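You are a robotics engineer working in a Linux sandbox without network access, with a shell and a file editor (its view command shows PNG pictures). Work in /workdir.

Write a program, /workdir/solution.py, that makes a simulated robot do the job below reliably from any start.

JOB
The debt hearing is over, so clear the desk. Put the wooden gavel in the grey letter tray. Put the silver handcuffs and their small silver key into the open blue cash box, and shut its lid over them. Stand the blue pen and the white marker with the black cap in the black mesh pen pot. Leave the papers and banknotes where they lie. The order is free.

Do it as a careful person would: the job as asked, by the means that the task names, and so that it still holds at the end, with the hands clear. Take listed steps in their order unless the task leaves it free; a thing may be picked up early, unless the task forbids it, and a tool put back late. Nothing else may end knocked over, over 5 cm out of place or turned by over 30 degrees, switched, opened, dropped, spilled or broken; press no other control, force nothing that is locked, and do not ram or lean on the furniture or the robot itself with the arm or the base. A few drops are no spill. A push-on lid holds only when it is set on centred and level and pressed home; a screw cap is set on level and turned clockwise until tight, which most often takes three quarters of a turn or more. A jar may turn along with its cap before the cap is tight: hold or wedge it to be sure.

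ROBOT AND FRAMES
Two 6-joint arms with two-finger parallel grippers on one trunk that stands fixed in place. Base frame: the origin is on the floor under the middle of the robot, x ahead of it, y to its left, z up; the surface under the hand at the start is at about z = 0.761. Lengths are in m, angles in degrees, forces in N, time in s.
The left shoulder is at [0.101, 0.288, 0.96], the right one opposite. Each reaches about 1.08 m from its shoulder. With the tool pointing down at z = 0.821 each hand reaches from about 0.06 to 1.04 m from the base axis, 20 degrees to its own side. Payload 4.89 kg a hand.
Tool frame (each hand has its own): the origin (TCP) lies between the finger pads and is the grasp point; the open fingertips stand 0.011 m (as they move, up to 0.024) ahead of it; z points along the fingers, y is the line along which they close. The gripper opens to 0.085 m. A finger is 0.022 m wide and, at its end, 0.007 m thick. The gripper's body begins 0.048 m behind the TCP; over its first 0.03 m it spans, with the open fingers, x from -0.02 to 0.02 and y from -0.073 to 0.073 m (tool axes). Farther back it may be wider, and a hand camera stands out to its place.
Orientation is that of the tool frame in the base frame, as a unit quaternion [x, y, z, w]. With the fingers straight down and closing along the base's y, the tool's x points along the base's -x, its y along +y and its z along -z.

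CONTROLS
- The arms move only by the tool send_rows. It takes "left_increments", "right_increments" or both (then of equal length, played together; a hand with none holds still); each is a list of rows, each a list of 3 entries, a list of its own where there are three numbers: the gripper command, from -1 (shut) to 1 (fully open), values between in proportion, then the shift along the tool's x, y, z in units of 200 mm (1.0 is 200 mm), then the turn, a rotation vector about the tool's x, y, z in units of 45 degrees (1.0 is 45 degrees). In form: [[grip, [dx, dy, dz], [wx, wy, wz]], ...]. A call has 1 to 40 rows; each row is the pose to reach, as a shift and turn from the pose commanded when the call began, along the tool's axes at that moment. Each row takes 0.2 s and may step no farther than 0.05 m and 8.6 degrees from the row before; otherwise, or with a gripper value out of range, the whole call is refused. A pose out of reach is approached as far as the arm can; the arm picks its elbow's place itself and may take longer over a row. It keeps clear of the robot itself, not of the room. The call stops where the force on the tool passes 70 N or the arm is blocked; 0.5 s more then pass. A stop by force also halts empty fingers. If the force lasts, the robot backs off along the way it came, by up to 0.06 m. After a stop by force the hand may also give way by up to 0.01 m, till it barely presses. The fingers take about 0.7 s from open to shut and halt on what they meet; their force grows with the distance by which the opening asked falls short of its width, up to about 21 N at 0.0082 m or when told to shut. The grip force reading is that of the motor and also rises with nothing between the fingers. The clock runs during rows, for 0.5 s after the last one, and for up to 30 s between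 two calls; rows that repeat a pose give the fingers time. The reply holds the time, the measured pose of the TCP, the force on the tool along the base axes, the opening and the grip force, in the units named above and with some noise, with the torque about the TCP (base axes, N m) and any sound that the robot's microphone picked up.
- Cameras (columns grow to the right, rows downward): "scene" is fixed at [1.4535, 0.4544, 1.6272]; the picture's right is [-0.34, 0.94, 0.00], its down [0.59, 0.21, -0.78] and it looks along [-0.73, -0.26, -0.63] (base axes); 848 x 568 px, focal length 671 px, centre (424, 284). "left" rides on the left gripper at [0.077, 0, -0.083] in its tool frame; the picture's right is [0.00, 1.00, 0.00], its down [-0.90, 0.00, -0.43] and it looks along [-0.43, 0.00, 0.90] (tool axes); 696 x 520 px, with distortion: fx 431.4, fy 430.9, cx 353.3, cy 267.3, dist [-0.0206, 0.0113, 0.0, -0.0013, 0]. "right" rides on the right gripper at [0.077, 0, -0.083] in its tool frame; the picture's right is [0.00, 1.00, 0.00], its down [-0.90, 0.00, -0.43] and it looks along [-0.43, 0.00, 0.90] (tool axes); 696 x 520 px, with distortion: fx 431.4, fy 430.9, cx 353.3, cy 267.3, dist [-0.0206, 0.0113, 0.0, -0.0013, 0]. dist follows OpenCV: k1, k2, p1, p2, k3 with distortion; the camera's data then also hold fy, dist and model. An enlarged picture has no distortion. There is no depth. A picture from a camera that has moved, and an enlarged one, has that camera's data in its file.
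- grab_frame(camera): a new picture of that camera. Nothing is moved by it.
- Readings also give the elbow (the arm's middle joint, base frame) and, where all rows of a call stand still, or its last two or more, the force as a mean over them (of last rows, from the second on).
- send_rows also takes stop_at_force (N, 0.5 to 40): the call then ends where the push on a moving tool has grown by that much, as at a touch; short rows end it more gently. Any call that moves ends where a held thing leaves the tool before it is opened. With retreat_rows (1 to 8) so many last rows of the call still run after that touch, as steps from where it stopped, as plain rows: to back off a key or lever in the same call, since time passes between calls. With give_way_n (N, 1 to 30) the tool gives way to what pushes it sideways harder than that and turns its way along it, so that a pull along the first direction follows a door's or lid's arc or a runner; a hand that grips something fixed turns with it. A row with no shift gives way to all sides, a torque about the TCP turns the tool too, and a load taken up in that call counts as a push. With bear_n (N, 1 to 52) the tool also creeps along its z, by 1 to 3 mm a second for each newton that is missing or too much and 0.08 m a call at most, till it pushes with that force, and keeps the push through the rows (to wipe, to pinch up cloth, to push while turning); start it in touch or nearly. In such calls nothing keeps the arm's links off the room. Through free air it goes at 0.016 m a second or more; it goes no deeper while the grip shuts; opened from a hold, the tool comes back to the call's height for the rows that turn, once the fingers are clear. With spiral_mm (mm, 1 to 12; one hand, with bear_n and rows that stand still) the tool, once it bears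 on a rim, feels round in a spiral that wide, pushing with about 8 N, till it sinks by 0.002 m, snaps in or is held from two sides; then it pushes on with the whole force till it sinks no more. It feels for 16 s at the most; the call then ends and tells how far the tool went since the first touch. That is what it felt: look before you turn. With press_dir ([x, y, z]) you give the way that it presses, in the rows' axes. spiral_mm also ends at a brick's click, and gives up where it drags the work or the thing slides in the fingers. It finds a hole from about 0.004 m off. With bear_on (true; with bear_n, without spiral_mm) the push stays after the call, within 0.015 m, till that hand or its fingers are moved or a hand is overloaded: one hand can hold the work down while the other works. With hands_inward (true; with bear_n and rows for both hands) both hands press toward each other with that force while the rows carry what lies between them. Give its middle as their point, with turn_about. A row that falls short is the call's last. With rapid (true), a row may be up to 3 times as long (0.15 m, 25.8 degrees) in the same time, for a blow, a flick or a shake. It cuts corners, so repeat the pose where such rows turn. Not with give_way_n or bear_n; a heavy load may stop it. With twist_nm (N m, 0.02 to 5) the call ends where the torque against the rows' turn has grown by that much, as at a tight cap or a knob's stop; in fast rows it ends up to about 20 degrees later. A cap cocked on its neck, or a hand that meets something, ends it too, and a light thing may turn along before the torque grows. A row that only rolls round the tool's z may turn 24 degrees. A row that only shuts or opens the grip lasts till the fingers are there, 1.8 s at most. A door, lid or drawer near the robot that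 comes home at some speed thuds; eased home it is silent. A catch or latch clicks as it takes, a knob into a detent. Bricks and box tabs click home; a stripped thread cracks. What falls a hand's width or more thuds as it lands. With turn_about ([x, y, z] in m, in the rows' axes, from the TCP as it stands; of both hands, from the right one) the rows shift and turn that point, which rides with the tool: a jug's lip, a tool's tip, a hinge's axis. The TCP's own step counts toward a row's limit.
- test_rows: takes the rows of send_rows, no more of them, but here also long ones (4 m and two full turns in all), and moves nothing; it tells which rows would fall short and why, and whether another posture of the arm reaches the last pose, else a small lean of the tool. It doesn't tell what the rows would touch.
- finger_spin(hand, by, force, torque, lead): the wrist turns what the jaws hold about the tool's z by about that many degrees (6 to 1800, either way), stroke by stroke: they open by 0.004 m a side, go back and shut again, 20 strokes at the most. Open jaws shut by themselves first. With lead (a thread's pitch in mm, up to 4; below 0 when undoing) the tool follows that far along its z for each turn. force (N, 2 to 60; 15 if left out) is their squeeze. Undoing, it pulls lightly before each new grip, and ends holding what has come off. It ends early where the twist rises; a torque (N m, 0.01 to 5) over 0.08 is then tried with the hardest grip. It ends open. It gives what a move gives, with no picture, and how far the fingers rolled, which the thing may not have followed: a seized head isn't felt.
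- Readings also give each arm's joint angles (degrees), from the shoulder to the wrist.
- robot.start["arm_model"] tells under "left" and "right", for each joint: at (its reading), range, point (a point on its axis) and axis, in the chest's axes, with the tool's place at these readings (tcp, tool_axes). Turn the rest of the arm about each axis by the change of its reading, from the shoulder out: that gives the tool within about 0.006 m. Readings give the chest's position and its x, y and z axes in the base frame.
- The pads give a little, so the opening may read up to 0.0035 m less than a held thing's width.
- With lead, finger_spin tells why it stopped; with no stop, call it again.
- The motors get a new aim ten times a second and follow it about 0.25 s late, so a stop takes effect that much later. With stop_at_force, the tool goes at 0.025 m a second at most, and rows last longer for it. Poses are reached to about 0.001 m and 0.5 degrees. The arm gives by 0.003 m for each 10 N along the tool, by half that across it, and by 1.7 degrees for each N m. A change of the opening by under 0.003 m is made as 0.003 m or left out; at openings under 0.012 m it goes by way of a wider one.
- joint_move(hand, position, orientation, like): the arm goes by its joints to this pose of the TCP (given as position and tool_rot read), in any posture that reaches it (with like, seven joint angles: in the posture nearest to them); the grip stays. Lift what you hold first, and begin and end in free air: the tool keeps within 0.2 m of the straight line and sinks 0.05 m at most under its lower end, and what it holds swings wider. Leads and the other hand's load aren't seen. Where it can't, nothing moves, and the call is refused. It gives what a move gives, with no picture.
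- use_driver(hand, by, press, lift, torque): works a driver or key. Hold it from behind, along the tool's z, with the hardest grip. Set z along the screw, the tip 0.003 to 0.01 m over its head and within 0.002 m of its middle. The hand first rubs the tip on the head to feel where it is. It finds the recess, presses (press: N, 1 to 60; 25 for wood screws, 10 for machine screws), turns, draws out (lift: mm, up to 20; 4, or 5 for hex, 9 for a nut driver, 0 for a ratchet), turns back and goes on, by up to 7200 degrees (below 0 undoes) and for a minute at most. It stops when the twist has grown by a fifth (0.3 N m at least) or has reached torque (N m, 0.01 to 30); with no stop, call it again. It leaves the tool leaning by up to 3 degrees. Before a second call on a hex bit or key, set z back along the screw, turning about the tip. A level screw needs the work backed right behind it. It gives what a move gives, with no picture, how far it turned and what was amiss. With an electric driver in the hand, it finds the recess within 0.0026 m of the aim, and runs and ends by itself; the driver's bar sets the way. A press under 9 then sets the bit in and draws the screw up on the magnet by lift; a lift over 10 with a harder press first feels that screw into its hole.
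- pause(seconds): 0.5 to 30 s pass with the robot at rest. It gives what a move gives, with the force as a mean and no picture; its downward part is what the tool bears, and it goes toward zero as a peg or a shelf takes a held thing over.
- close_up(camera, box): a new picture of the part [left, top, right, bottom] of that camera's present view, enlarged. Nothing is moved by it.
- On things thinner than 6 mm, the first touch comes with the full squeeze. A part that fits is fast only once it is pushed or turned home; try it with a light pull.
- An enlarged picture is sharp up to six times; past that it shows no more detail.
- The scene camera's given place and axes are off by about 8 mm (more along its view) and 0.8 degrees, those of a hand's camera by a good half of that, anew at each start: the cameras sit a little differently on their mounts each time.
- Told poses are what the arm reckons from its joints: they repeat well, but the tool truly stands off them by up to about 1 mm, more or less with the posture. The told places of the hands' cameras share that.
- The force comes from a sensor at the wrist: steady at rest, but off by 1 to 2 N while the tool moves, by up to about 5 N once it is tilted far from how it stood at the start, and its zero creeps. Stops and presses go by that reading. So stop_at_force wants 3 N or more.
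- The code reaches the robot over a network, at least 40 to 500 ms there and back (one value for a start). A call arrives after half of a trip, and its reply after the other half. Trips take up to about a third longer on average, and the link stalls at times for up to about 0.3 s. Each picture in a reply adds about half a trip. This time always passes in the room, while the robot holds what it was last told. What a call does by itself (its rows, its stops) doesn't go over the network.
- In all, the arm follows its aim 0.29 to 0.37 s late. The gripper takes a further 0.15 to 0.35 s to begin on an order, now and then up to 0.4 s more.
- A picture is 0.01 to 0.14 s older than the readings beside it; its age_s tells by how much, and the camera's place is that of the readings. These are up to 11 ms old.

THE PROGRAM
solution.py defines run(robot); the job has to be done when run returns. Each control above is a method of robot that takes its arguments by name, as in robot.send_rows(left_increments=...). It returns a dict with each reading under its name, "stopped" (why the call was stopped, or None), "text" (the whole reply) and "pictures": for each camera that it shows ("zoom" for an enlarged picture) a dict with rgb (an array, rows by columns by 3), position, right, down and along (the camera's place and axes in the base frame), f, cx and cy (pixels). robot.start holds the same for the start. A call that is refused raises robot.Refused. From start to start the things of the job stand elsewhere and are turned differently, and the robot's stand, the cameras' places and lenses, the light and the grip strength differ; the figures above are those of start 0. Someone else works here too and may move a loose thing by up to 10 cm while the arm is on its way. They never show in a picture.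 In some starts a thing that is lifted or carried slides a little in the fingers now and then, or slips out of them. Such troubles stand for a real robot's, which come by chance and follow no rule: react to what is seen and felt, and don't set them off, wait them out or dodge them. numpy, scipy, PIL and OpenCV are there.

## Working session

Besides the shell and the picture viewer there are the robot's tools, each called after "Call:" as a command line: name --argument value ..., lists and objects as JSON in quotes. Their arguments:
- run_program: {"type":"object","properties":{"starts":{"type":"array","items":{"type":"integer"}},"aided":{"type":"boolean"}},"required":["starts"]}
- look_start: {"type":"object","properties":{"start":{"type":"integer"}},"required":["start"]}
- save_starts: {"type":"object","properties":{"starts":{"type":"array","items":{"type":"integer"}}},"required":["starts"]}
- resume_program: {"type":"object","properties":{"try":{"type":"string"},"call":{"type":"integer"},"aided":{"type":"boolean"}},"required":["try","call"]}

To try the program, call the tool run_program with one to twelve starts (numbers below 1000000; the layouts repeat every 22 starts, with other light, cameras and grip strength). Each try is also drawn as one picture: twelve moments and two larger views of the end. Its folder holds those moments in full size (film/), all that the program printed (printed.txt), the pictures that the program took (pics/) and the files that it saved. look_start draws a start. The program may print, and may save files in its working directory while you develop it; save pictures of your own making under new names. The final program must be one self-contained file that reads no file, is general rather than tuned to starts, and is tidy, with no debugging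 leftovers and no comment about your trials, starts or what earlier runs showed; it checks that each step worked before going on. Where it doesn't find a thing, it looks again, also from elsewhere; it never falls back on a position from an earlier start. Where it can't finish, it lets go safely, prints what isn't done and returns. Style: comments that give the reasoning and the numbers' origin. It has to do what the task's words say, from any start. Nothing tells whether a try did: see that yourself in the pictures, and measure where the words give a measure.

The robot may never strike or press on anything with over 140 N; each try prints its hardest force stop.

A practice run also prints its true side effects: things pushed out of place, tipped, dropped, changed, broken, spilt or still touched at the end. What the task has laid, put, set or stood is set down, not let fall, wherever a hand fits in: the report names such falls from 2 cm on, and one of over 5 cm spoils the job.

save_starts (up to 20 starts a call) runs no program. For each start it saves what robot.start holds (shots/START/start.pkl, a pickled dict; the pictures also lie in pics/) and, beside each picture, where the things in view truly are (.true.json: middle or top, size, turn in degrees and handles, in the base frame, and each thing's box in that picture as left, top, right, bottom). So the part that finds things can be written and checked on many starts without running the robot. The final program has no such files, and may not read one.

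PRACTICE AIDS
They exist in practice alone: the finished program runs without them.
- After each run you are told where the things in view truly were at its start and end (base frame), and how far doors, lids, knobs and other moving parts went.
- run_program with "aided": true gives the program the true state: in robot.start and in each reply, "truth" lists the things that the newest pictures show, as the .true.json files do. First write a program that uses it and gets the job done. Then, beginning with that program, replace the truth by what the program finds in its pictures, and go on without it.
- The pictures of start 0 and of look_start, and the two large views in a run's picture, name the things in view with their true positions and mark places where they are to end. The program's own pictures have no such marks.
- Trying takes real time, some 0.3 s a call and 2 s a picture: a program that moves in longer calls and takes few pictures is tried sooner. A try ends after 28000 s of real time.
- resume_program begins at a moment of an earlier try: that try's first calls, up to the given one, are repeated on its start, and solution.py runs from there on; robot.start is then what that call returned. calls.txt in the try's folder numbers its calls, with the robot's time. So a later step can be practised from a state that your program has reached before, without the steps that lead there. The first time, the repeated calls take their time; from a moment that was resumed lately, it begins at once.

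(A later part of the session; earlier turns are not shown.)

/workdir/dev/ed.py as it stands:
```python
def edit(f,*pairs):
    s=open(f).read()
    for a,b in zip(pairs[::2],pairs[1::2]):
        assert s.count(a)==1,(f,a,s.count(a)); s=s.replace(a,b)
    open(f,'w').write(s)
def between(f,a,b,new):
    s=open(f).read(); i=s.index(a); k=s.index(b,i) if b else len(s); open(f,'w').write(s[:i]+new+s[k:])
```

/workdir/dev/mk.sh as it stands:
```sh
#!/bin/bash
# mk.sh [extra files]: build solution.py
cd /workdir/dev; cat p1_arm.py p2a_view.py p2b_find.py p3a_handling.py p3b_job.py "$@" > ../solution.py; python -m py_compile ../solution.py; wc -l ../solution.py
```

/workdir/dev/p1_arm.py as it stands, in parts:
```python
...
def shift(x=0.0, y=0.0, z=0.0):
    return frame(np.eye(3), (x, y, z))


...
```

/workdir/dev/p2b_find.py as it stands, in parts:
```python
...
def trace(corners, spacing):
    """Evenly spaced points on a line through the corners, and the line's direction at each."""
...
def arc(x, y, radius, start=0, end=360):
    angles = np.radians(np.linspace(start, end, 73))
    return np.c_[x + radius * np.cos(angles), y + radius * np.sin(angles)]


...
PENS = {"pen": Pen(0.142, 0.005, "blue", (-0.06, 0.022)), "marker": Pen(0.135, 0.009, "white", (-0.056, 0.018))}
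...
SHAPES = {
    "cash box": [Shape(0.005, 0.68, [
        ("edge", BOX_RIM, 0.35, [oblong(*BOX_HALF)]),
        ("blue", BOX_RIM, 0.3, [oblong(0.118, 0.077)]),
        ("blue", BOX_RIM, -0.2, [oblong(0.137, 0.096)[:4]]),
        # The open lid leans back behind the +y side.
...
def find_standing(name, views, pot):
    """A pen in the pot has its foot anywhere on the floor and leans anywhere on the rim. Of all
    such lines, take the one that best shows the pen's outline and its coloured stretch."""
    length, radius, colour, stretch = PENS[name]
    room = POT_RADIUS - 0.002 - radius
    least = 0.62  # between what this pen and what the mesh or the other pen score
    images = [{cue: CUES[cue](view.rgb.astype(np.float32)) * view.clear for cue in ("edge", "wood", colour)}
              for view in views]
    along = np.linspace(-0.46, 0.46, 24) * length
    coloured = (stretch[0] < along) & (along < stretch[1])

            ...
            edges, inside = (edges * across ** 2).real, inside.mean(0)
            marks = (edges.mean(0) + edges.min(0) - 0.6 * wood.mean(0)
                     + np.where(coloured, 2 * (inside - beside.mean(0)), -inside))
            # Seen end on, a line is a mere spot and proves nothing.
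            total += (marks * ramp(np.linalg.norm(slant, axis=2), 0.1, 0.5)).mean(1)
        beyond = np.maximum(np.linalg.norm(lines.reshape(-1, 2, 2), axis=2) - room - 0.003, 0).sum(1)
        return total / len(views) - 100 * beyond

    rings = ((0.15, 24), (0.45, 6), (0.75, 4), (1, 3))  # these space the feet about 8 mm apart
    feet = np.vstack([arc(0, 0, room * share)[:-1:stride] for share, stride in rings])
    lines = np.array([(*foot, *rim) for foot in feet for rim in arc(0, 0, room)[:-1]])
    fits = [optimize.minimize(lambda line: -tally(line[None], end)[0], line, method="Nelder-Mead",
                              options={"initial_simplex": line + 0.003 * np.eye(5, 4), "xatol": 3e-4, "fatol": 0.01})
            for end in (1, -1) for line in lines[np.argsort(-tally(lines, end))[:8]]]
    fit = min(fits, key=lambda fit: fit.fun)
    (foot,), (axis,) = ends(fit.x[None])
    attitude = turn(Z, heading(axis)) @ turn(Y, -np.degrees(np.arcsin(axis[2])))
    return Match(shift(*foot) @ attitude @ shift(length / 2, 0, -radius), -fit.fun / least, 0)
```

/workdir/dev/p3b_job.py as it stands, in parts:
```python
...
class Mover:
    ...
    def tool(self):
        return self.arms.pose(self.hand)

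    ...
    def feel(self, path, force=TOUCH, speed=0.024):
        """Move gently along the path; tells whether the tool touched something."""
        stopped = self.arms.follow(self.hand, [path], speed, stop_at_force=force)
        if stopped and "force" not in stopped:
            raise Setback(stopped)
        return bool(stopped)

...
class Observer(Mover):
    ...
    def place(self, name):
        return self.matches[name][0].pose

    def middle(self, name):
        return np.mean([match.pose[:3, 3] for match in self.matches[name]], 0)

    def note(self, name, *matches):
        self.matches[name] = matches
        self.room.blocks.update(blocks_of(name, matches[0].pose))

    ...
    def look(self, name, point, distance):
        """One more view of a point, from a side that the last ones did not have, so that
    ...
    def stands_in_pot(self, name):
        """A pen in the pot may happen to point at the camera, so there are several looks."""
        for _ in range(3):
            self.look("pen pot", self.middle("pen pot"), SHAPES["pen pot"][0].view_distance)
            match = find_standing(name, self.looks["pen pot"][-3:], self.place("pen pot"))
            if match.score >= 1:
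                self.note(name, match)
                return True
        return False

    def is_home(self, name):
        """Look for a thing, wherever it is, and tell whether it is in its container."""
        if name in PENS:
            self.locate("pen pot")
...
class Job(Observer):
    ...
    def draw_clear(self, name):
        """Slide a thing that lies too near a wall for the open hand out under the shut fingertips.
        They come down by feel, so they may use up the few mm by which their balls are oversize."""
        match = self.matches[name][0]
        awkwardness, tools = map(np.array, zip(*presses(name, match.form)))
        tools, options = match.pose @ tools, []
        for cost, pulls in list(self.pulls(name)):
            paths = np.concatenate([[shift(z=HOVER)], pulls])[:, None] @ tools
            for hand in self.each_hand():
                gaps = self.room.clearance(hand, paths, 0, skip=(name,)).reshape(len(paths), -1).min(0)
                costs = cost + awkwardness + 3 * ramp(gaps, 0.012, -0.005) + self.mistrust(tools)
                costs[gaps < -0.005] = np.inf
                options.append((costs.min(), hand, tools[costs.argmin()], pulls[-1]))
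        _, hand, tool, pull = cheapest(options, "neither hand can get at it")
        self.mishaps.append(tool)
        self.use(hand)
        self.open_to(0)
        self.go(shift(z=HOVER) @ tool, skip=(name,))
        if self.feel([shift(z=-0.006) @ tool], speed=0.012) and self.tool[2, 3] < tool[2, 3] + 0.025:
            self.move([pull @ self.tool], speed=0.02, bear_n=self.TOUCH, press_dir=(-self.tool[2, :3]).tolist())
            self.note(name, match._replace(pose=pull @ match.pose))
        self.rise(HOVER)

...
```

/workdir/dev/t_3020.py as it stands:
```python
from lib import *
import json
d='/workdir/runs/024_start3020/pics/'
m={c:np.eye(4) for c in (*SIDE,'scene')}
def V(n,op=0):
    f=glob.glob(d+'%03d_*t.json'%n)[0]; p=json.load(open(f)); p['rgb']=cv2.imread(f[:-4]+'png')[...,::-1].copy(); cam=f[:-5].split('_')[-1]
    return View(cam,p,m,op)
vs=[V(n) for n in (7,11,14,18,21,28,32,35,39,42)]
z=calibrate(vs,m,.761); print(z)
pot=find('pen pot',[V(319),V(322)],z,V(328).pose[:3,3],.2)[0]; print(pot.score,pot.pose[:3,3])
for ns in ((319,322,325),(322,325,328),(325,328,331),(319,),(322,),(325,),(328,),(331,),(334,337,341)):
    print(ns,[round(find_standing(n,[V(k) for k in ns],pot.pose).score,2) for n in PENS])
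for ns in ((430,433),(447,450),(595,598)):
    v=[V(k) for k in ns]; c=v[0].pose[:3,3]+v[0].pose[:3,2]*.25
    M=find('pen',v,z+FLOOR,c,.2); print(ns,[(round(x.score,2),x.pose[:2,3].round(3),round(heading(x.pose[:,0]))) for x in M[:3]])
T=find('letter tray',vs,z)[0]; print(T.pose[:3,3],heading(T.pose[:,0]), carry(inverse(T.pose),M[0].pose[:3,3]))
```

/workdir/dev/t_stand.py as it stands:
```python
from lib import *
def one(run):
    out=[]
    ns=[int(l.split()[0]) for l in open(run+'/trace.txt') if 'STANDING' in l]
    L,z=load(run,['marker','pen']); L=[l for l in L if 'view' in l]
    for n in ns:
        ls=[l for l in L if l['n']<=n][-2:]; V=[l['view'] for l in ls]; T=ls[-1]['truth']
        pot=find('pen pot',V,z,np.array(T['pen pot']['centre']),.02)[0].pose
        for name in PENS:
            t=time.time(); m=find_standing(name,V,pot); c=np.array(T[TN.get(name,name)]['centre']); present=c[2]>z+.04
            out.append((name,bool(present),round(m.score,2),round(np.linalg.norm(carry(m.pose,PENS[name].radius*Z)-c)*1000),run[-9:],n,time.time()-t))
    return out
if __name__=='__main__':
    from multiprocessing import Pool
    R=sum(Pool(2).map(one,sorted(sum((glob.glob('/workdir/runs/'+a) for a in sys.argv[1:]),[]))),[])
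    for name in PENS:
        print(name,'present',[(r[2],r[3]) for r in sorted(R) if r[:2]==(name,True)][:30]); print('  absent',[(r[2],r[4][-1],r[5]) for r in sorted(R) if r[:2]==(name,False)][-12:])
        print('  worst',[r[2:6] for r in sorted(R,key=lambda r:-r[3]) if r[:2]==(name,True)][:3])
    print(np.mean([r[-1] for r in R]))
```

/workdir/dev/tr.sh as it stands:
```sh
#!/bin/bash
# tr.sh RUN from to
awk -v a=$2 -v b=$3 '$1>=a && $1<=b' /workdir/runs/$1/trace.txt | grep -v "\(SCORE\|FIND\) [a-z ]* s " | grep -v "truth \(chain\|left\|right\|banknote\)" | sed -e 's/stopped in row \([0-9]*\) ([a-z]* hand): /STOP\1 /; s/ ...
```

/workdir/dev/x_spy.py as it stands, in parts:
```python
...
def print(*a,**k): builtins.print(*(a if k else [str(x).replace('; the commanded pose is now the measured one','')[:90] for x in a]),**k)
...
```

```bash
cd /workdir/dev; sed -i "s/if l\['n'\]<=n\]\[-2:\]/if l['n']<=n][-3:]/" t_stand.py; sed -i 's/round(m.score,2)/round(float(m.score),2)/' t_stand.py; time python t_stand.py '017*' '018*' '019*' '020*' '023*'
python - <<'E'
from ed import *
edit('p2b_find.py','''    rings = ((0.15, 24), (0.45, 6), (0.75, 4), (1, 3))  # these space the feet about 8 mm apart
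    feet = np.vstack([arc(0, 0, room * share)[:-1:stride] for share, stride in rings])
    lines = np.array([(*foot, *rim) for foot in feet for rim in arc(0, 0, room)[:-1]])
''','''    feet, rims = (np.concatenate([trace(arc(0, 0, ring), spacing)[0] for ring in np.arange(room, 0, -spacing)])
                  for spacing in (0.008, 0.004))
    lines = np.array([(foot.real, foot.imag, rim.real, rim.imag) for foot in feet for rim in rims])
''','''and leans anywhere on the rim. Of all
    such lines, take the one that best shows the pen's outline and its coloured stretch.''','''and leans on the rim or on the other pen.
    Of all such lines, take the one that best shows the pen's outline and its coloured stretch.''')
E
time python t_stand.py '017*' '018*' '019*' '020*' '023*'; python t_3020.py
```

```text
pen present [(0.54, 16), (0.7, 26), (0.83, 10), (0.9, 2), (0.94, 1), (0.98, 10), (1.01, 3), (1.1, 2), (1.1, 6), (1.1, 9), (1.14, 11), (1.2, 3), (1.2, 6), (1.22, 1), (1.27, 2), (1.27, 13), (1.33, 1), (1.33, 3), (1.35, 6), (1.36, 2), (1.43, 3), (1.64, 1), (1.68, 2), (1.69, 3), (1.71, 2), (1.77, 2), (1.78, 1), (1.78, 2), (1.79, 3), (1.86, 3)]
  absent [(0.32, '0', 206), (0.33, '0', 227), (0.35, '7', 336), (0.35, '5', 266), (0.38, '8', 227), (0.39, '7', 861), (0.4, '5', 260), (0.43, '1', 249), (0.44, '9', 202), (0.5, '1', 216), (0.52, '1', 285), (0.64, '3', 368)]
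  worst [(0.7, 26, '8_start47', 394), (0.54, 16, 'start2010', 350), (1.27, 13, 'start1025', 243)]
marker present [(0.21, 5), (0.31, 7), (0.39, 12), (0.4, 13), (0.42, 11), (0.46, 6), (0.53, 10), (0.54, 6), (0.55, 10), (0.59, 5), (0.64, 4), (0.66, 5), (0.68, 3), (0.7, 5), (0.7, 7), (0.73, 3), (0.75, 6), (0.75, 21), (0.76, 4), (0.76, 10), (0.77, 3), (0.79, 5), (0.8, 6), (0.81, 4), (0.83, 9), (0.84, 4), (0.84, 4), (0.84, 8), (0.85, 4), (0.85, 5)]
  absent [(0.21, '3', 185), (0.23, '7', 183), (0.25, '8', 170), (0.26, '9', 163), (0.27, '0', 158), (0.32, '4', 413), (0.33, '5', 224), (0.35, '6', 173), (0.38, '5', 162), (0.38, '2', 202), (0.43, '1', 1679), (0.54, '7', 172)]
  worst [(0.75, 21, 'start1013', 258), (0.93, 19, '_start224', 494), (1.29, 13, '7_start51', 278)]
1.1414530168450068
Still running in the background as job /tmp/bash_jobs.1000/1f54deb78f07 (pid 9960).
real	6m1.954s
user	10m10.942s
sys	0m14.597s
```

```bash
tail -n +8 /tmp/bash_jobs.1000/1f54deb78f07/stdout | sed 's/np.float64//g'
```

```text
pen present [(0.89, 4), (0.9, 2), (0.94, 1), (1.0, 3), (1.01, 6), (1.1, 1), (1.2, 3), (1.21, 1), (1.27, 2), (1.33, 1), (1.33, 3), (1.36, 2), (1.36, 7), (1.43, 3), (1.52, 0), (1.57, 2), (1.64, 3), (1.69, 3), (1.71, 2), (1.71, 2), (1.74, 3), (1.75, 2), (1.76, 2), (1.78, 1), (1.78, 2), (1.79, 3), (1.79, 3), (1.86, 3), (1.88, 5), (1.9, 2)]
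  absent [(0.43, '9', 617), (0.44, '5', 260), (0.45, '9', 202), (0.45, '0', 227), (0.46, '7', 342), (0.46, '9', 950), (0.5, '1', 216), (0.52, '9', 582), (0.52, '9', 614), (0.54, '8', 227), (0.64, '3', 368), (0.65, '1', 285)]
  worst [(1.36, 7, 'start1025', 243), (1.01, 6, '7_start51', 316), (2.28, 6, 'start1019', 1032)]
marker present [(0.32, 7), (0.33, 3), (0.39, 12), (0.41, 10), (0.42, 13), (0.54, 5), (0.54, 10), (0.56, 4), (0.57, 3), (0.6, 5), (0.61, 8), (0.64, 4), (0.67, 11), (0.68, 4), (0.68, 18), (0.7, 3), (0.7, 5), (0.73, 3), (0.74, 7), (0.75, 21), (0.76, 5), (0.77, 3), (0.79, 6), (0.8, 6), (0.83, 9), (0.84, 4), (0.84, 8), (0.85, 4), (0.86, 5), (0.86, 14)]
  absent [(0.28, '0', 158), (0.28, '9', 163), (0.29, '5', 224), (0.29, '5', 162), (0.31, '8', 170), (0.31, '7', 820), (0.32, '4', 413), (0.35, '4', 1232), (0.38, '2', 202), (0.4, '6', 173), (0.42, '1', 1679), (0.49, '7', 172)]
  worst [(0.75, 21, 'start1013', 258), (0.92, 20, '_start224', 494), (0.68, 18, '_start237', 240)]
2.0560911785042477
0.7603740748659338
1.2606270656518435 [0.53435534 0.256614   0.76037407]
(319, 322, 325) [(1.27), (0.7)]
(322, 325, 328) [(1.62), (0.67)]
(325, 328, 331) [(1.17), (0.61)]
(319,) [(1.13), (1.69)]
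(322,) [(2.44), (1.6)]
(325,) [(1.64), (1.15)]
(328,) [(2.33), (1.74)]
(331,) [(1.29), (1.78)]
(334, 337, 341) [(2.1), (0.92)]
(430, 433) [((0.43), array([ 0.53 , -0.248]), -114), ((0.42), array([ 0.463, -0.317]), 75), ((0.39), array([ 0.495, -0.25 ]), -101)]
(447, 450) [((0.49), array([ 0.612, -0.236]), 96), ((0.48), array([ 0.528, -0.247]), -115), ((0.44), array([ 0.498, -0.22 ]), -111)]
(595, 598) [((0.43), array([ 0.464, -0.314]), 74), ((0.4), array([ 0.494, -0.251]), -102), ((0.37), array([ 0.473, -0.289]), -115)]
[ 0.50150066 -0.26733305  0.76037407] 96.91318378741987 [-0.0418137   0.04252749  0.004     ]
```

```bash
cd /workdir/runs; python - <<'E'
import glob,re
for name in ('marker','pen'):
    out=[]
    for d in sorted(glob.glob('01[789]*')+glob.glob('02[03]*')):
        s=[]
        for l in open(d+'/trace.txt'):
            m=re.search(r'STANDING %s .* s([-\d.]+) f0\) \[.*, (.*)\]'%name,l)
            if m and float(m[2])>.8: s.append(float(m[1]))
        if s: out.append((max(s),s,d[-4:]))
    print(name,len(out),sorted(out)[:16])
E
```

```text
marker 45 [(0.33, [0.33], '1023'), (1.03, [1.03], '1030'), (1.05, [1.05], 't220'), (1.13, [1.13], '2010'), (1.15, [1.15], '1010'), (1.22, [1.22], 't237'), (1.27, [1.27], 't224'), (1.29, [1.29], '1025'), (1.35, [0.92, 1.35], '1015'), (1.37, [1.37], 't238'), (1.63, [1.63], '2014'), (1.64, [1.64], '1012'), (1.67, [1.67], '2000'), (1.69, [1.69], '1027'), (1.73, [1.73], '1019'), (1.73, [1.73], '2003')]
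pen 45 [(0.99, [0.99], 'rt47'), (1.33, [1.33], '2000'), (1.33, [1.33], '2008'), (1.37, [1.37], '1013'), (1.4, [1.4], 't220'), (1.6, [1.6], '1017'), (1.65, [1.65], 't239'), (1.67, [1.67], '2006'), (1.75, [1.75], '1015'), (1.8, [1.8], 't224'), (1.82, [1.82], '1023'), (1.82, [1.82], 'rt47'), (1.84, [1.84], '1025'), (1.9, [1.9], '1027'), (1.91, [1.91], 't234'), (2.0, [2.0], '1012')]
```

```bash
cd /workdir/dev; python - <<'E'
from ed import *
edit('p3b_job.py','''        """A pen in the pot may happen to point at the camera, so there are several looks."""
        for _ in range(3):
            self.look("pen pot", self.middle("pen pot"), SHAPES["pen pot"][0].view_distance)
            match = find_standing(name, self.looks["pen pot"][-3:], self.place("pen pot"))
            if match.score >= 1:
                self.note(name, match)
                return True
        return False
''','''        """A pen in the pot may happen to point at the camera, so there are several looks.
        In the end a faint match will do for a pen that was felt to rest there."""
        matches = []
        for least in (1, 1, 0.75 if name in self.laid else 1):
            self.look("pen pot", self.middle("pen pot"), SHAPES["pen pot"][0].view_distance)
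            matches.append(find_standing(name, self.looks["pen pot"][-3:], self.place("pen pot")))
            best = max(matches, key=lambda match: match.score)
            if best.score >= least:
                self.note(name, best)
                return True
        return False
''','''        if self.feel([shift(z=-0.006) @ tool], speed=0.012) and self.tool[2, 3] < tool[2, 3] + 0.025:
''','''        # Fingers that have missed a pen would drag the paper or the tray that it lies on.
        lowest = PENS[name].radius if name in PENS else -0.006
        if self.feel([shift(z=-0.006) @ tool], speed=0.012) and lowest < self.tool[2, 3] - tool[2, 3] < 0.025:
''')
E
./ev.sh '022*' 'DRAW' 100; ./tr.sh 022_start1022 1 100000 2>/dev/null | grep -A6 DRAW | cut -c1-160 | head -30; ./mk.sh; python t_dry.py 0.003 1 6 11 15 2>&1 | tail -4; python t_wall.py 2>&1 | tail -6
```

```text
== 022_start1022
69 key DRAW
252 pen DRAW
273 pen DRAW
== 022_start1029
70 key DRAW
84 key DRAW
203 marker DRAW
216 marker DRAW
230 marker DRAW
243 marker DRAW
257 marker DRAW
270 marker DRAW
337 pen DRAW
355 pen DRAW
373 pen DRAW
392 pen DRAW
409 pen DRAW
== 022_start1031
69 key DRAW
173 marker DRAW
187 marker DRAW
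201 marker DRAW
214 marker DRAW
228 marker DRAW
241 marker DRAW
== 022_start2000
371 pen DRAW
69 key DRAW
71 key l t152 [0.4171 0.3145 0.832] w 0.0 F [-0.1 0.4 -0.5]   
72 key l t156 [0.4173 0.3138 0.7893] w 0.0 F [-0.1 0.4 0.0] 4.0 STOP21 touch 
73 key l t160 [0.4163 0.2541 0.7867] w 0.0 F [0.0 0.4 -0.5]   
73 key   truth handcuff key [0.433 0.284 0.764] 177.0 2 
74 key l t162 [0.4159 0.2542 0.8312] w 0.0 F [0.3 0.3 -0.6]   
76 key l t166 [0.439 0.2736 0.9398] w 0.0 F [-0.3 0.7 -1.0]   
--
252 pen DRAW
254 pen r t545 [0.5104 -0.6628 0.8936] w 0.0 F [-0.5 0.2 0.8]   
255 pen r t549 [0.5865 -0.6315 0.8299] w 0.0 F [0.0 0.4 0.6]   
255 pen   truth binder clip [0.859 -0.345 0.771] 16.0 0 
256 pen r t554 [0.5864 -0.6315 0.7944] w 0.0 F [0.7 0.1 0.4] 4.0 STOP18 touch 
257 pen r t560 [0.6822 -0.6054 0.7881] w 0.0 F [-1.9 0.2 4.3]   
257 pen   truth pen [0.532 -0.633 0.767] -161.0 54 
--
273 pen DRAW
275 pen r t591 [0.501 -0.6663 0.8372] w 0.0 F [0.1 0.3 0.6]   
276 pen r t592 [0.4874 -0.6617 0.8301] w 0.0 F [0.4 -0.3 0.2]   
277 pen r t597 [0.4873 -0.6616 0.794] w 0.0 F [0.1 0.4 1.2] 4.0 STOP18 touch 
278 pen r t603 [0.5825 -0.6305 0.7944] w 0.0 F [-2.1 -0.1 5.4]   
278 pen   truth pen [0.595 -0.612 0.767] -165.0 54 
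279 pen r t605 [0.5823 -0.6314 0.8391] w 0.0 F [0.3 0.4 0.7]   
1821 ../solution.py
0.003 1 6 gl kl hl(f2 p0>12 pull0) Ll mr pr 422s 16s
0.003 1 11 gr kr hr(f0 p0>36 pull0) Ll mr pr 435s 11s
0.003 1 15 gr kr hr(f0 p0>24 pull0) Ll mr pr 354s 10s
Traceback (most recent call last):
  File "/workdir/dev/t_wall.py", line 20, in <module>
    seed=int(sys.argv[1])
             ~~~~~~~~^^^
IndexError: list index out of range
```

```bash
cd /workdir/dev; python t_wall.py 1 2>&1 | tail -4; ./mk.sh; cp ../solution.py old/v2.py; python -m pyflakes ../solution.py 2>&1 | head; awk 'length>120' ../solution.py | wc -l
```

```text
18 ok ok ok D0(0s) ok ok
19 ok ok ok ok ok ok
20 D10(9s) D6(8s) ok ok ok ok
21 ok ok ok D0(0s) ok ok
1821 ../solution.py
python3.13: No module named pyflakes
0
```

Call:
run_program --starts '[3020,3025,3026,3027,3028,3029,3030,3031,3032,3033,3034,3035]'

```text
start 3020: the program ran to its end; ended at 738 s after 393 calls; force stops 0; side effects: none; picture: runs/025_start3020/film.png
truly, at the start (base frame, m): gavel middle [0.948, 0.048, 0.785], turned -112.0 degrees; tray top [0.502, -0.27, 0.764], turned 7.0 degrees; handcuffs middle [0.835, 0.126, 0.765], turned -89.0 degrees; cash box middle [0.374, 0.5, 0.787], turned -108.0 degrees; handcuff key middle [0.381, 0.123, 0.762], turned 89.0 degrees; cash box lid middle [0.498, 0.46, 0.895], turned to 105.0 degrees (shut 0.0, open 105.0); pen middle [0.766, -0.277, 0.766], turned -27.0 degrees; pen pot middle [0.532, 0.257, 0.809], turned 128.0 degrees; marker pen middle [0.881, -0.165, 0.77], turned 11.0 degrees
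truly, at the end (base frame, m): gavel middle [0.499, -0.27, 0.788], turned -111.0 degrees; tray top [0.502, -0.27, 0.765], turned 7.0 degrees; cash box middle [0.374, 0.5, 0.787], turned -108.0 degrees; cash box lid middle [0.372, 0.501, 0.837], turned to -0.0 degrees (shut 0.0, open 105.0); pen middle [0.543, 0.257, 0.823], turned 22.0 degrees; pen pot middle [0.534, 0.259, 0.809], turned 129.0 degrees; marker pen middle [0.547, 0.275, 0.83], turned -158.0 degrees
truly, parts that move: cash box lid turns from 0 (shut) to 105 (open) degrees: 105 at the start, -0 to 105 on the way, -0 at the end; chain swivel turns from 0 (shut) to 180 (open) degrees: -5.5 at the start, -38.4 to 44.6 on the way, 42.8 at the end; chain link turns from 0 (shut) to 100 (open) degrees: 2.7 at the start, 2.7 to 2.7 on the way, 2.7 at the end; chain link turns from 0 (shut) to 100 (open) degrees: -2 at the start, -2 to -2 on the way, -2 at the end; left cuff bow turns from 0 (shut) to 110 (open) degrees: 0 at the start, 0 to 0 on the way, -0 at the end; chain link turns from 0 (shut) to 100 (open) degrees: 1.8 at the start, 1.8 to 1.8 on the way, 1.8 at the end; right cuff turns from 0 (shut) to 180 (open) degrees: -1 at the start, -1 to 171.5 on the way, 171.5 at the end; left release lever slides from 0 (shut) to 3 (open) mm: -0 at the start, -0 to -0 on the way, -0 at the end
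marker: stopped in row 13 (right hand): the held thing left the tool; the commanded pose is now the measured one
marker: stopped in row 28 (right hand): the held thing left the tool; the commanded pose is now the measured one
pen: stopped in row 8 (right hand): the held thing left the tool; the commanded pose is now the measured one
The desk is cleared.

start 3025: the program ran to its end; ended at 574 s after 274 calls; force stops 0; side effects: none; picture: runs/025_start3025/film.png
truly, at the start (base frame, m): gavel middle [0.943, 0.001, 0.775], turned -113.0 degrees; tray top [0.359, -0.492, 0.755], turned 89.0 degrees; handcuffs middle [0.833, 0.082, 0.755], turned -90.0 degrees; cash box middle [0.544, 0.274, 0.777], turned 51.0 degrees; handcuff key middle [0.612, 0.074, 0.753], turned 146.0 degrees; cash box lid middle [0.443, 0.356, 0.885], turned to 105.0 degrees (shut 0.0, open 105.0); pen middle [0.773, -0.275, 0.756], turned -180.0 degrees; pen pot middle [0.462, -0.176, 0.8], turned -87.0 degrees; marker pen middle [0.776, -0.225, 0.76], turned -179.0 degrees; highlighter middle [0.767, 0.33, 0.759], turned -15.0 degrees
truly, at the end (base frame, m): gavel middle [0.359, -0.492, 0.779], turned -29.0 degrees; tray top [0.359, -0.492, 0.755], turned 89.0 degrees; cash box middle [0.544, 0.274, 0.777], turned 51.0 degrees; cash box lid middle [0.546, 0.272, 0.827], turned to -0.0 degrees (shut 0.0, open 105.0); pen middle [0.473, -0.185, 0.813], turned -33.0 degrees; pen pot middle [0.471, -0.176, 0.8], turned -81.0 degrees; marker pen middle [0.487, -0.173, 0.821], turned 17.0 degrees
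truly, parts that move: cash box lid turns from 0 (shut) to 105 (open) degrees: 105 at the start, -0 to 105 on the way, -0 at the end; left cuff bow turns from 0 (shut) to 110 (open) degrees: 0 at the start, 0 to 0 on the way, 0 at the end; chain link turns from 0 (shut) to 100 (open) degrees: 2.7 at the start, -2 to 22 on the way, 13.9 at the end; left release lever slides from 0 (shut) to 3 (open) mm: -0 at the start, -0 to -0 on the way, -0 at the end; chain swivel turns from 0 (shut) to 180 (open) degrees: -5.5 at the start, -5.5 to 62.7 on the way, 62.7 at the end; chain link turns from 0 (shut) to 100 (open) degrees: 1.8 at the start, 1.8 to 1.8 on the way, 1.8 at the end; right cuff bow turns from 0 (shut) to 110 (open) degrees: 0 at the start, 0 to 0 on the way, -0 at the end; right cuff turns from 0 (shut) to 180 (open) degrees: -1 at the start, -108.9 to -1 on the way, -8 at the end
key: the hand fell short of its goal
pen: things are no longer where they were seen
The desk is cleared.

start 3026: the program ran to its end; ended at 475 s after 245 calls; force stops 0; side effects: none; picture: runs/025_start3026/film.png
truly, at the start (base frame, m): gavel middle [0.996, -0.125, 0.782], turned -114.0 degrees; tray top [0.483, -0.586, 0.762], turned 144.0 degrees; handcuffs middle [0.886, -0.043, 0.762], turned -91.0 degrees; cash box middle [0.566, 0.367, 0.784], turned -105.0 degrees; handcuff key middle [0.524, 0.102, 0.759], turned -28.0 degrees; cash box lid middle [0.691, 0.333, 0.892], turned to 105.0 degrees (shut 0.0, open 105.0); pen middle [0.793, -0.459, 0.763], turned -18.0 degrees; pen pot middle [0.575, -0.164, 0.807], turned -89.0 degrees; marker pen middle [0.87, -0.325, 0.767], turned 3.0 degrees
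truly, at the end (base frame, m): gavel middle [0.484, -0.584, 0.785], turned 26.0 degrees; tray top [0.483, -0.586, 0.762], turned 144.0 degrees; handcuffs middle [0.563, 0.401, 0.768], turned 79.0 degrees; cash box middle [0.566, 0.367, 0.784], turned -105.0 degrees; handcuff key middle [0.526, 0.302, 0.763], turned -107.0 degrees; cash box lid middle [0.564, 0.368, 0.834], turned to -0.0 degrees (shut 0.0, open 105.0); pen middle [0.566, -0.166, 0.82], turned 42.0 degrees; pen pot middle [0.574, -0.166, 0.807], turned -89.0 degrees; marker pen middle [0.57, -0.183, 0.827], turned 45.0 degrees
truly, parts that move: cash box lid turns from 0 (shut) to 105 (open) degrees: 105 at the start, -0 to 105 on the way, -0 at the end; chain link turns from 0 (shut) to 100 (open) degrees: -2 at the start, -2 to -2 on the way, -2 at the end; chain link turns from 0 (shut) to 100 (open) degrees: 1.8 at the start, 1.8 to 1.8 on the way, 1.8 at the end; chain link turns from 0 (shut) to 100 (open) degrees: 2.7 at the start, 2.7 to 2.7 on the way, 2.7 at the end; chain swivel turns from 0 (shut) to 100 (open) degrees: 2.2 at the start, 2.2 to 2.2 on the way, 2.2 at the end; chain swivel turns from 0 (shut) to 180 (open) degrees: -5.5 at the start, -5.5 to -5.5 on the way, -5.5 at the end; right cuff turns from 0 (shut) to 180 (open) degrees: -1 at the start, -1.1 to 110.2 on the way, 5.1 at the end; chain link turns from 0 (shut) to 100 (open) degrees: 2.7 at the start, 1.8 to 2.7 on the way, 2.7 at the end
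The desk is cleared.

start 3027: the program ran to its end; ended at 580 s after 307 calls; force stops 0; side effects: none; picture: runs/025_start3027/film.png
truly, at the start (base frame, m): gavel middle [1.036, 0.076, 0.784], turned -111.0 degrees; tray top [0.589, -0.4, 0.764], turned 173.0 degrees; handcuffs middle [0.923, 0.153, 0.764], turned -89.0 degrees; cash box middle [0.509, 0.575, 0.786], turned 45.0 degrees; handcuff key middle [0.509, 0.034, 0.761], turned 57.0 degrees; cash box lid middle [0.416, 0.667, 0.894], turned to 105.0 degrees (shut 0.0, open 105.0); pen middle [0.856, -0.251, 0.765], turned -27.0 degrees; pen pot middle [0.625, 0.254, 0.809], turned 22.0 degrees; marker pen middle [0.813, -0.168, 0.769], turned -15.0 degrees
truly, at the end (base frame, m): gavel middle [0.587, -0.402, 0.788], turned -124.0 degrees; tray top [0.589, -0.4, 0.764], turned 173.0 degrees; cash box middle [0.509, 0.575, 0.786], turned 45.0 degrees; cash box lid middle [0.51, 0.574, 0.836], turned to -0.0 degrees (shut 0.0, open 105.0); pen middle [0.629, 0.247, 0.823], turned 68.0 degrees; pen pot middle [0.625, 0.254, 0.809], turned 22.0 degrees; marker pen middle [0.612, 0.24, 0.83], turned 66.0 degrees
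truly, parts that move: cash box lid turns from 0 (shut) to 105 (open) degrees: 105 at the start, -0 to 105 on the way, -0 at the end; chain link turns from 0 (shut) to 100 (open) degrees: 2.7 at the start, 2.7 to 2.7 on the way, 2.7 at the end; chain link turns from 0 (shut) to 100 (open) degrees: -2 at the start, -2 to -2 on the way, -2 at the end; chain link turns from 0 (shut) to 100 (open) degrees: 1.8 at the start, 1.8 to 1.9 on the way, 1.9 at the end; right cuff turns from 0 (shut) to 180 (open) degrees: -1 at the start, -1 to 153.7 on the way, 153.7 at the end; left cuff bow turns from 0 (shut) to 110 (open) degrees: 0 at the start, 0 to 0 on the way, -0 at the end; chain swivel turns from 0 (shut) to 100 (open) degrees: 2.2 at the start, 2.2 to 60.3 on the way, 60.3 at the end; right release lever slides from 0 (shut) to 3 (open) mm: -0 at the start, -0 to -0 on the way, -0 at the end
gavel: things are no longer where they were seen
key: stopped in row 7 (left hand): the held thing left the tool; the commanded pose is now the measured one
marker: things are no longer where they were seen
The desk is cleared.

start 3028: the program ran to its end; ended at 469 s after 243 calls; force stops 0; side effects: none; picture: runs/025_start3028/film.png
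truly, at the start (base frame, m): gavel middle [0.941, -0.082, 0.787], turned -117.0 degrees; tray top [0.402, -0.386, 0.767], turned 62.0 degrees; handcuffs middle [0.836, 0.005, 0.768], turned -94.0 degrees; cash box middle [0.45, 0.419, 0.79], turned 27.0 degrees; handcuff key middle [0.255, 0.086, 0.765], turned 36.0 degrees; cash box lid middle [0.391, 0.535, 0.897], turned to 105.0 degrees (shut 0.0, open 105.0); pen middle [0.716, -0.417, 0.768], turned 5.0 degrees; pen pot middle [0.444, -0.101, 0.812], turned 66.0 degrees; marker pen middle [0.691, -0.3, 0.772], turned 144.0 degrees
truly, at the end (base frame, m): gavel middle [0.405, -0.385, 0.791], turned 0.0 degrees; tray top [0.402, -0.386, 0.767], turned 62.0 degrees; cash box middle [0.45, 0.419, 0.79], turned 27.0 degrees; cash box lid middle [0.451, 0.417, 0.84], turned to -0.0 degrees (shut 0.0, open 105.0); pen middle [0.45, -0.105, 0.826], turned -13.0 degrees; pen pot middle [0.444, -0.105, 0.812], turned 65.0 degrees; marker pen middle [0.447, -0.123, 0.834], turned -101.0 degrees
truly, parts that move: cash box lid turns from 0 (shut) to 105 (open) degrees: 105 at the start, -0 to 105 on the way, -0 at the end; left release lever slides from 0 (shut) to 3 (open) mm: -0 at the start, -0 to -0 on the way, -0 at the end; chain swivel turns from 0 (shut) to 100 (open) degrees: 2.2 at the start, 2.2 to 73.8 on the way, 73.8 at the end; chain link turns from 0 (shut) to 100 (open) degrees: 1.8 at the start, 1.8 to 1.9 on the way, 1.9 at the end; chain link turns from 0 (shut) to 100 (open) degrees: -2 at the start, -2 to -2 on the way, -2 at the end; right cuff turns from 0 (shut) to 180 (open) degrees: -1 at the start, -1 to 204.1 on the way, 204.1 at the end; chain link turns from 0 (shut) to 100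 (open) degrees: 2.7 at the start, 2.7 to 2.7 on the way, 2.7 at the end; right cuff bow turns from 0 (shut) to 110 (open) degrees: 0 at the start, -0.1 to 0 on the way, -0.1 at the end
The desk is cleared.

start 3029: the program ran to its end; ended at 428 s after 236 calls; force stops 0; side effects: none; picture: runs/025_start3029/film.png
truly, at the start (base frame, m): gavel middle [0.97, -0.215, 0.775], turned -119.0 degrees; tray top [0.312, -0.591, 0.755], turned -10.0 degrees; handcuffs middle [0.868, -0.124, 0.756], turned -96.0 degrees; cash box middle [0.461, 0.074, 0.777], turned 156.0 degrees; handcuff key middle [0.631, -0.221, 0.753], turned 54.0 degrees; cash box lid middle [0.407, -0.045, 0.885], turned to 105.0 degrees (shut 0.0, open 105.0); pen middle [0.647, -0.72, 0.756], turned -95.0 degrees; pen pot middle [0.467, -0.287, 0.8], turned 168.0 degrees; marker pen middle [0.698, -0.506, 0.76], turned 156.0 degrees
truly, at the end (base frame, m): gavel middle [0.315, -0.593, 0.779], turned -71.0 degrees; tray top [0.312, -0.591, 0.755], turned -10.0 degrees; cash box middle [0.461, 0.074, 0.777], turned 156.0 degrees; cash box lid middle [0.462, 0.076, 0.827], turned to -0.0 degrees (shut 0.0, open 105.0); pen middle [0.463, -0.293, 0.822], turned 44.0 degrees; pen pot middle [0.463, -0.291, 0.8], turned 168.0 degrees; marker pen middle [0.453, -0.301, 0.821], turned -156.0 degrees
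truly, parts that move: cash box lid turns from 0 (shut) to 105 (open) degrees: 105 at the start, -0 to 105 on the way, -0 at the end; chain swivel turns from 0 (shut) to 180 (open) degrees: -5.5 at the start, -5.5 to -5.5 on the way, -5.5 at the end; chain link turns from 0 (shut) to 100 (open) degrees: 2.7 at the start, 2.7 to 2.8 on the way, 2.8 at the end; chain link turns from 0 (shut) to 100 (open) degrees: -2 at the start, -2 to -2 on the way, -2 at the end; chain link turns from 0 (shut) to 100 (open) degrees: 1.8 at the start, 1.8 to 1.8 on the way, 1.8 at the end; left cuff bow turns from 0 (shut) to 110 (open) degrees: 0 at the start, 0 to 0 on the way, 0 at the end; right release lever slides from 0 (shut) to 3 (open) mm: -0 at the start, -0 to -0 on the way, -0 at the end; chain swivel turns from 0 (shut) to 100 (open) degrees: 2.2 at the start, 2.2 to 2.2 on the way, 2.2 at the end
The desk is cleared.

start 3030: the program ran to its end; ended at 453 s after 239 calls; force stops 0; side effects: none; picture: runs/025_start3030/film.png
truly, at the start (base frame, m): gavel middle [0.931, -0.205, 0.782], turned -117.0 degrees; tray top [0.453, -0.653, 0.762], turned 150.0 degrees; handcuffs middle [0.826, -0.117, 0.763], turned -94.0 degrees; cash box middle [0.403, 0.317, 0.785], turned 16.0 degrees; handcuff key middle [0.415, -0.044, 0.76], turned 174.0 degrees; cash box lid middle [0.368, 0.442, 0.892], turned to 105.0 degrees (shut 0.0, open 105.0); pen middle [0.731, -0.506, 0.763], turned 34.0 degrees; pen pot middle [0.314, -0.134, 0.807], turned 151.0 degrees; marker pen middle [0.764, -0.414, 0.767], turned -17.0 degrees; highlighter middle [0.777, 0.135, 0.767], turned -19.0 degrees
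truly, at the end (base frame, m): gavel middle [0.457, -0.65, 0.786], turned -147.0 degrees; tray top [0.453, -0.653, 0.762], turned 150.0 degrees; cash box middle [0.403, 0.317, 0.785], turned 16.0 degrees; cash box lid middle [0.403, 0.315, 0.835], turned to -0.0 degrees (shut 0.0, open 105.0); pen middle [0.314, -0.142, 0.83], turned -91.0 degrees; pen pot middle [0.314, -0.137, 0.807], turned 152.0 degrees; marker pen middle [0.315, -0.156, 0.828], turned 96.0 degrees
truly, parts that move: cash box lid turns from 0 (shut) to 105 (open) degrees: 105 at the start, -0 to 105 on the way, -0 at the end; chain swivel turns from 0 (shut) to 180 (open) degrees: -5.5 at the start, -5.5 to -5.5 on the way, -5.5 at the end; chain link turns from 0 (shut) to 100 (open) degrees: 2.7 at the start, 2.7 to 2.7 on the way, 2.7 at the end; left cuff bow turns from 0 (shut) to 110 (open) degrees: 0 at the start, 0 to 0 on the way, -0 at the end; chain link turns from 0 (shut) to 100 (open) degrees: -2 at the start, -2 to -2 on the way, -2 at the end; chain link turns from 0 (shut) to 100 (open) degrees: 1.8 at the start, 1.8 to 1.8 on the way, 1.8 at the end; right release lever slides from 0 (shut) to 3 (open) mm: -0 at the start, -0 to -0 on the way, -0 at the end; chain swivel turns from 0 (shut) to 100 (open) degrees: 2.2 at the start, 2.2 to 2.2 on the way, 2.2 at the end
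marker: stopped in row 1 (right hand): the held thing left the tool; the commanded pose is now the measured one
The desk is cleared.

start 3031: the program ran to its end; ended at 549 s after 241 calls; force stops 0; side effects: none; picture: runs/025_start3031/film.png
truly, at the start (base frame, m): gavel middle [0.93, -0.062, 0.781], turned -116.0 degrees; tray top [0.428, -0.479, 0.761], turned 12.0 degrees; handcuffs middle [0.824, 0.024, 0.762], turned -93.0 degrees; cash box middle [0.486, 0.437, 0.784], turned -151.0 degrees; handcuff key middle [0.261, 0.118, 0.759], turned -143.0 degrees; cash box lid middle [0.549, 0.324, 0.891], turned to 105.0 degrees (shut 0.0, open 105.0); pen middle [0.833, -0.4, 0.762], turned -4.0 degrees; pen pot middle [0.448, -0.035, 0.806], turned 147.0 degrees; marker pen middle [0.717, -0.29, 0.766], turned -176.0 degrees; highlighter middle [0.771, 0.275, 0.766], turned -18.0 degrees
truly, at the end (base frame, m): gavel middle [0.427, -0.482, 0.785], turned 74.0 degrees; tray top [0.428, -0.479, 0.761], turned 12.0 degrees; cash box middle [0.486, 0.438, 0.784], turned -151.0 degrees; cash box lid middle [0.485, 0.44, 0.834], turned to -0.0 degrees (shut 0.0, open 105.0); pen middle [0.45, -0.04, 0.828], turned 99.0 degrees; pen pot middle [0.449, -0.038, 0.806], turned 147.0 degrees; marker pen middle [0.458, -0.052, 0.827], turned 93.0 degrees
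truly, parts that move: cash box lid turns from 0 (shut) to 105 (open) degrees: 105 at the start, -0 to 105 on the way, -0 at the end; left release lever slides from 0 (shut) to 3 (open) mm: -0 at the start, -0 to -0 on the way, -0 at the end; chain swivel turns from 0 (shut) to 100 (open) degrees: 2.2 at the start, -19.7 to 2.2 on the way, -18.5 at the end; chain link turns from 0 (shut) to 100 (open) degrees: 1.8 at the start, 1.8 to 1.8 on the way, 1.8 at the end; chain link turns from 0 (shut) to 100 (open) degrees: -2 at the start, -2 to -2 on the way, -2 at the end; right cuff turns from 0 (shut) to 180 (open) degrees: -1 at the start, -1 to 12.9 on the way, 12.8 at the end; right cuff bow turns from 0 (shut) to 110 (open) degrees: 0 at the start, 0 to 0 on the way, -0 at the end; chain link turns from 0 (shut) to 100 (open) degrees: 2.7 at the start, 2.7 to 2.7 on the way, 2.7 at the end
The desk is cleared.

start 3032: the program ran to its end; ended at 628 s after 269 calls; force stops 0; side effects: none; picture: runs/025_start3032/film.png
truly, at the start (base frame, m): gavel middle [0.931, -0.126, 0.791], turned -115.0 degrees; tray top [0.413, -0.572, 0.771], turned 31.0 degrees; handcuffs middle [0.823, -0.042, 0.771], turned -92.0 degrees; cash box middle [0.418, 0.227, 0.793], turned -167.0 degrees; handcuff key middle [0.487, -0.242, 0.768], turned -167.0 degrees; cash box lid middle [0.447, 0.101, 0.901], turned to 105.0 degrees (shut 0.0, open 105.0); pen middle [0.755, -0.385, 0.772], turned -175.0 degrees; pen pot middle [0.454, -0.127, 0.816], turned -143.0 degrees; marker pen middle [0.86, -0.324, 0.776], turned 164.0 degrees
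truly, at the end (base frame, m): gavel middle [0.415, -0.574, 0.794], turned 94.0 degrees; tray top [0.413, -0.572, 0.771], turned 31.0 degrees; cash box middle [0.418, 0.227, 0.793], turned -167.0 degrees; cash box lid middle [0.417, 0.23, 0.843], turned to -0.0 degrees (shut 0.0, open 105.0); pen middle [0.459, -0.138, 0.829], turned -25.0 degrees; pen pot middle [0.454, -0.135, 0.816], turned -145.0 degrees; marker pen middle [0.457, -0.153, 0.837], turned -105.0 degrees
truly, parts that move: cash box lid turns from 0 (shut) to 105 (open) degrees: 105 at the start, -0 to 105 on the way, -0 at the end; chain link turns from 0 (shut) to 100 (open) degrees: -2 at the start, -2 to -2 on the way, -2 at the end; chain link turns from 0 (shut) to 100 (open) degrees: 1.8 at the start, 1.8 to 1.8 on the way, 1.8 at the end; chain link turns from 0 (shut) to 100 (open) degrees: 2.7 at the start, 2.7 to 2.7 on the way, 2.7 at the end; chain swivel turns from 0 (shut) to 100 (open) degrees: 2.2 at the start, 2.2 to 2.2 on the way, 2.2 at the end; chain swivel turns from 0 (shut) to 180 (open) degrees: -5.5 at the start, -5.5 to -5.5 on the way, -5.5 at the end; right cuff turns from 0 (shut) to 180 (open) degrees: -1 at the start, -1 to 112.7 on the way, 68.4 at the end; right cuff bow turns from 0 (shut) to 110 (open) degrees: 0 at the start, 0 to 0 on the way, 0 at the end
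marker: stopped in row 18 (right hand): the held thing left the tool; the commanded pose is now the measured one
The desk is cleared.

start 3033: the program ran to its end; ended at 576 s after 275 calls; force stops 0; side effects: none; picture: runs/025_start3033/film.png
truly, at the start (base frame, m): gavel middle [0.944, 0.059, 0.786], turned -112.0 degrees; tray top [0.434, -0.283, 0.766], turned -64.0 degrees; handcuffs middle [0.831, 0.138, 0.767], turned -89.0 degrees; cash box middle [0.491, 0.268, 0.789], turned -51.0 degrees; cash box lid middle [0.592, 0.35, 0.896], turned to 105.0 degrees (shut 0.0, open 105.0); pen middle [0.8, -0.3, 0.767], turned 7.0 degrees; pen pot middle [0.332, 0.037, 0.811], turned -8.0 degrees; marker pen middle [0.736, -0.248, 0.771], turned 9.0 degrees
truly, at the end (base frame, m): gavel middle [0.435, -0.284, 0.79], turned -126.0 degrees; tray top [0.434, -0.283, 0.766], turned -64.0 degrees; cash box middle [0.491, 0.268, 0.789], turned -51.0 degrees; cash box lid middle [0.489, 0.267, 0.839], turned to -0.0 degrees (shut 0.0, open 105.0); pen middle [0.333, 0.03, 0.825], turned -94.0 degrees; pen pot middle [0.336, 0.037, 0.811], turned -8.0 degrees; marker pen middle [0.355, 0.036, 0.833], turned -178.0 degrees
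truly, parts that move: cash box lid turns from 0 (shut) to 105 (open) degrees: 105 at the start, -0 to 105 on the way, -0 at the end; chain swivel turns from 0 (shut) to 180 (open) degrees: -5.5 at the start, -5.5 to 26.5 on the way, 26.4 at the end; chain link turns from 0 (shut) to 100 (open) degrees: 2.7 at the start, 2.7 to 2.7 on the way, 2.7 at the end; chain link turns from 0 (shut) to 100 (open) degrees: -2 at the start, -2 to -2 on the way, -2 at the end; chain link turns from 0 (shut) to 100 (open) degrees: 1.8 at the start, 1.8 to 1.8 on the way, 1.8 at the end; left cuff bow turns from 0 (shut) to 110 (open) degrees: 0 at the start, 0 to 0 on the way, -0 at the end; right cuff turns from 0 (shut) to 180 (open) degrees: -1 at the start, -109.3 to -0.6 on the way, -11.7 at the end; chain swivel turns from 0 (shut) to 180 (open) degrees: -5.5 at the start, -5.5 to -5.5 on the way, -5.5 at the end
marker: things are no longer where they were seen
The desk is cleared.

start 3034: the program ran to its end; ended at 632 s after 318 calls; force stops 0; side effects: none; picture: runs/025_start3034/film.png
truly, at the start (base frame, m): gavel middle [0.955, 0.026, 0.793], turned -109.0 degrees; tray top [0.467, -0.289, 0.773], turned -90.0 degrees; handcuffs middle [0.839, 0.099, 0.774], turned -86.0 degrees; cash box middle [0.344, 0.337, 0.796], turned -172.0 degrees; handcuff key middle [0.544, 0.077, 0.771], turned -120.0 degrees; cash box lid middle [0.362, 0.208, 0.903], turned to 105.0 degrees (shut 0.0, open 105.0); pen middle [0.798, -0.345, 0.774], turned 6.0 degrees; pen pot middle [0.428, 0.042, 0.818], turned 35.0 degrees; marker pen middle [0.77, -0.219, 0.778], turned 27.0 degrees; letter tray middle [0.467, -0.289, 0.802], turned -90.0 degrees
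truly, at the end (base frame, m): gavel middle [0.47, -0.291, 0.797], turned -28.0 degrees; tray top [0.467, -0.289, 0.773], turned -90.0 degrees; cash box middle [0.344, 0.337, 0.796], turned -172.0 degrees; cash box lid middle [0.344, 0.339, 0.846], turned to -0.0 degrees (shut 0.0, open 105.0); pen middle [0.417, 0.026, 0.842], turned -127.0 degrees; pen pot middle [0.429, 0.047, 0.818], turned 35.0 degrees; marker pen middle [0.447, 0.055, 0.839], turned -13.0 degrees
truly, parts that move: cash box lid turns from 0 (shut) to 105 (open) degrees: 105 at the start, -0 to 105 on the way, -0 at the end; chain swivel turns from 0 (shut) to 180 (open) degrees: -5.5 at the start, -131.5 to -5.4 on the way, -30.8 at the end; chain link turns from 0 (shut) to 100 (open) degrees: 2.7 at the start, 2.7 to 2.7 on the way, 2.7 at the end; left cuff bow turns from 0 (shut) to 110 (open) degrees: 0 at the start, 0 to 0 on the way, -0 at the end; chain link turns from 0 (shut) to 100 (open) degrees: -2 at the start, -2 to -2 on the way, -2 at the end; left release lever slides from 0 (shut) to 3 (open) mm: -0 at the start, -0 to -0 on the way, -0 at the end; chain link turns from 0 (shut) to 100 (open) degrees: 1.8 at the start, 1.8 to 1.8 on the way, 1.8 at the end; right cuff bow turns from 0 (shut) to 110 (open) degrees: 0 at the start, 0 to 0 on the way, -0 at the end
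key: stopped in row 35 (left hand): the held thing left the tool; the commanded pose is now the measured one
marker: the fingers stand 0.0000 m apart, so they do not hold it properly
The desk is cleared.

start 3035: the program ran to its end; ended at 1432 s after 823 calls; force stops 0; side effects: none; picture: runs/025_start3035/film.png
truly, at the start (base frame, m): gavel middle [0.974, 0.0, 0.776], turned -111.0 degrees; tray top [0.487, -0.392, 0.756], turned -103.0 degrees; handcuffs middle [0.861, 0.077, 0.757], turned -88.0 degrees; cash box middle [0.423, 0.505, 0.779], turned -158.0 degrees; handcuff key middle [0.515, 0.061, 0.754], turned 124.0 degrees; cash box lid middle [0.471, 0.384, 0.886], turned to 105.0 degrees (shut 0.0, open 105.0); pen middle [0.872, -0.269, 0.757], turned -100.0 degrees; pen pot middle [0.412, -0.13, 0.801], turned -95.0 degrees; marker pen middle [0.749, -0.246, 0.761], turned -48.0 degrees; highlighter middle [0.786, 0.323, 0.761], turned -13.0 degrees
truly, at the end (base frame, m): gavel middle [0.486, -0.393, 0.78], turned 140.0 degrees; tray top [0.487, -0.392, 0.756], turned -103.0 degrees; cash box middle [0.423, 0.505, 0.779], turned -158.0 degrees; cash box lid middle [0.422, 0.507, 0.829], turned to -0.0 degrees (shut 0.0, open 105.0); pen middle [0.41, -0.121, 0.815], turned -140.0 degrees; pen pot middle [0.411, -0.13, 0.801], turned -95.0 degrees; marker pen middle [0.413, -0.141, 0.819], turned 65.0 degrees
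truly, parts that move: cash box lid turns from 0 (shut) to 105 (open) degrees: 105 at the start, -0 to 105 on the way, -0 at the end; chain swivel turns from 0 (shut) to 180 (open) degrees: -5.5 at the start, -153.7 to -5.5 on the way, -153.7 at the end; chain link turns from 0 (shut) to 100 (open) degrees: 2.7 at the start, -47.9 to 2.7 on the way, -47.9 at the end; left cuff bow turns from 0 (shut) to 110 (open) degrees: 0 at the start, 0 to 0 on the way, -0 at the end; left release lever slides from 0 (shut) to 3 (open) mm: -0 at the start, -0 to -0 on the way, -0 at the end; right cuff turns from 0 (shut) to 180 (open) degrees: -1 at the start, -8.3 to 107 on the way, 33.3 at the end; right cuff bow turns from 0 (shut) to 110 (open) degrees: 0 at the start, 0 to 0 on the way, 0 at the end; chain swivel turns from 0 (shut) to 100 (open) degrees: 2.2 at the start, -15.3 to 2.2 on the way, -15.3 at the end
key: stopped in row 16 (left hand): the held thing left the tool; the commanded pose is now the measured one
key: stopped in row 35 (left hand): the held thing left the tool; the commanded pose is now the measured one
key: no sign of the key on the desk
key: no sign of the key on the desk
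key: no sign of the key on the desk
key: no sign of the key on the desk
pen: things are no longer where they were seen
pen: stopped in row 13 (right hand): the held thing left the tool; the commanded pose is now the measured one
The desk is cleared.
```

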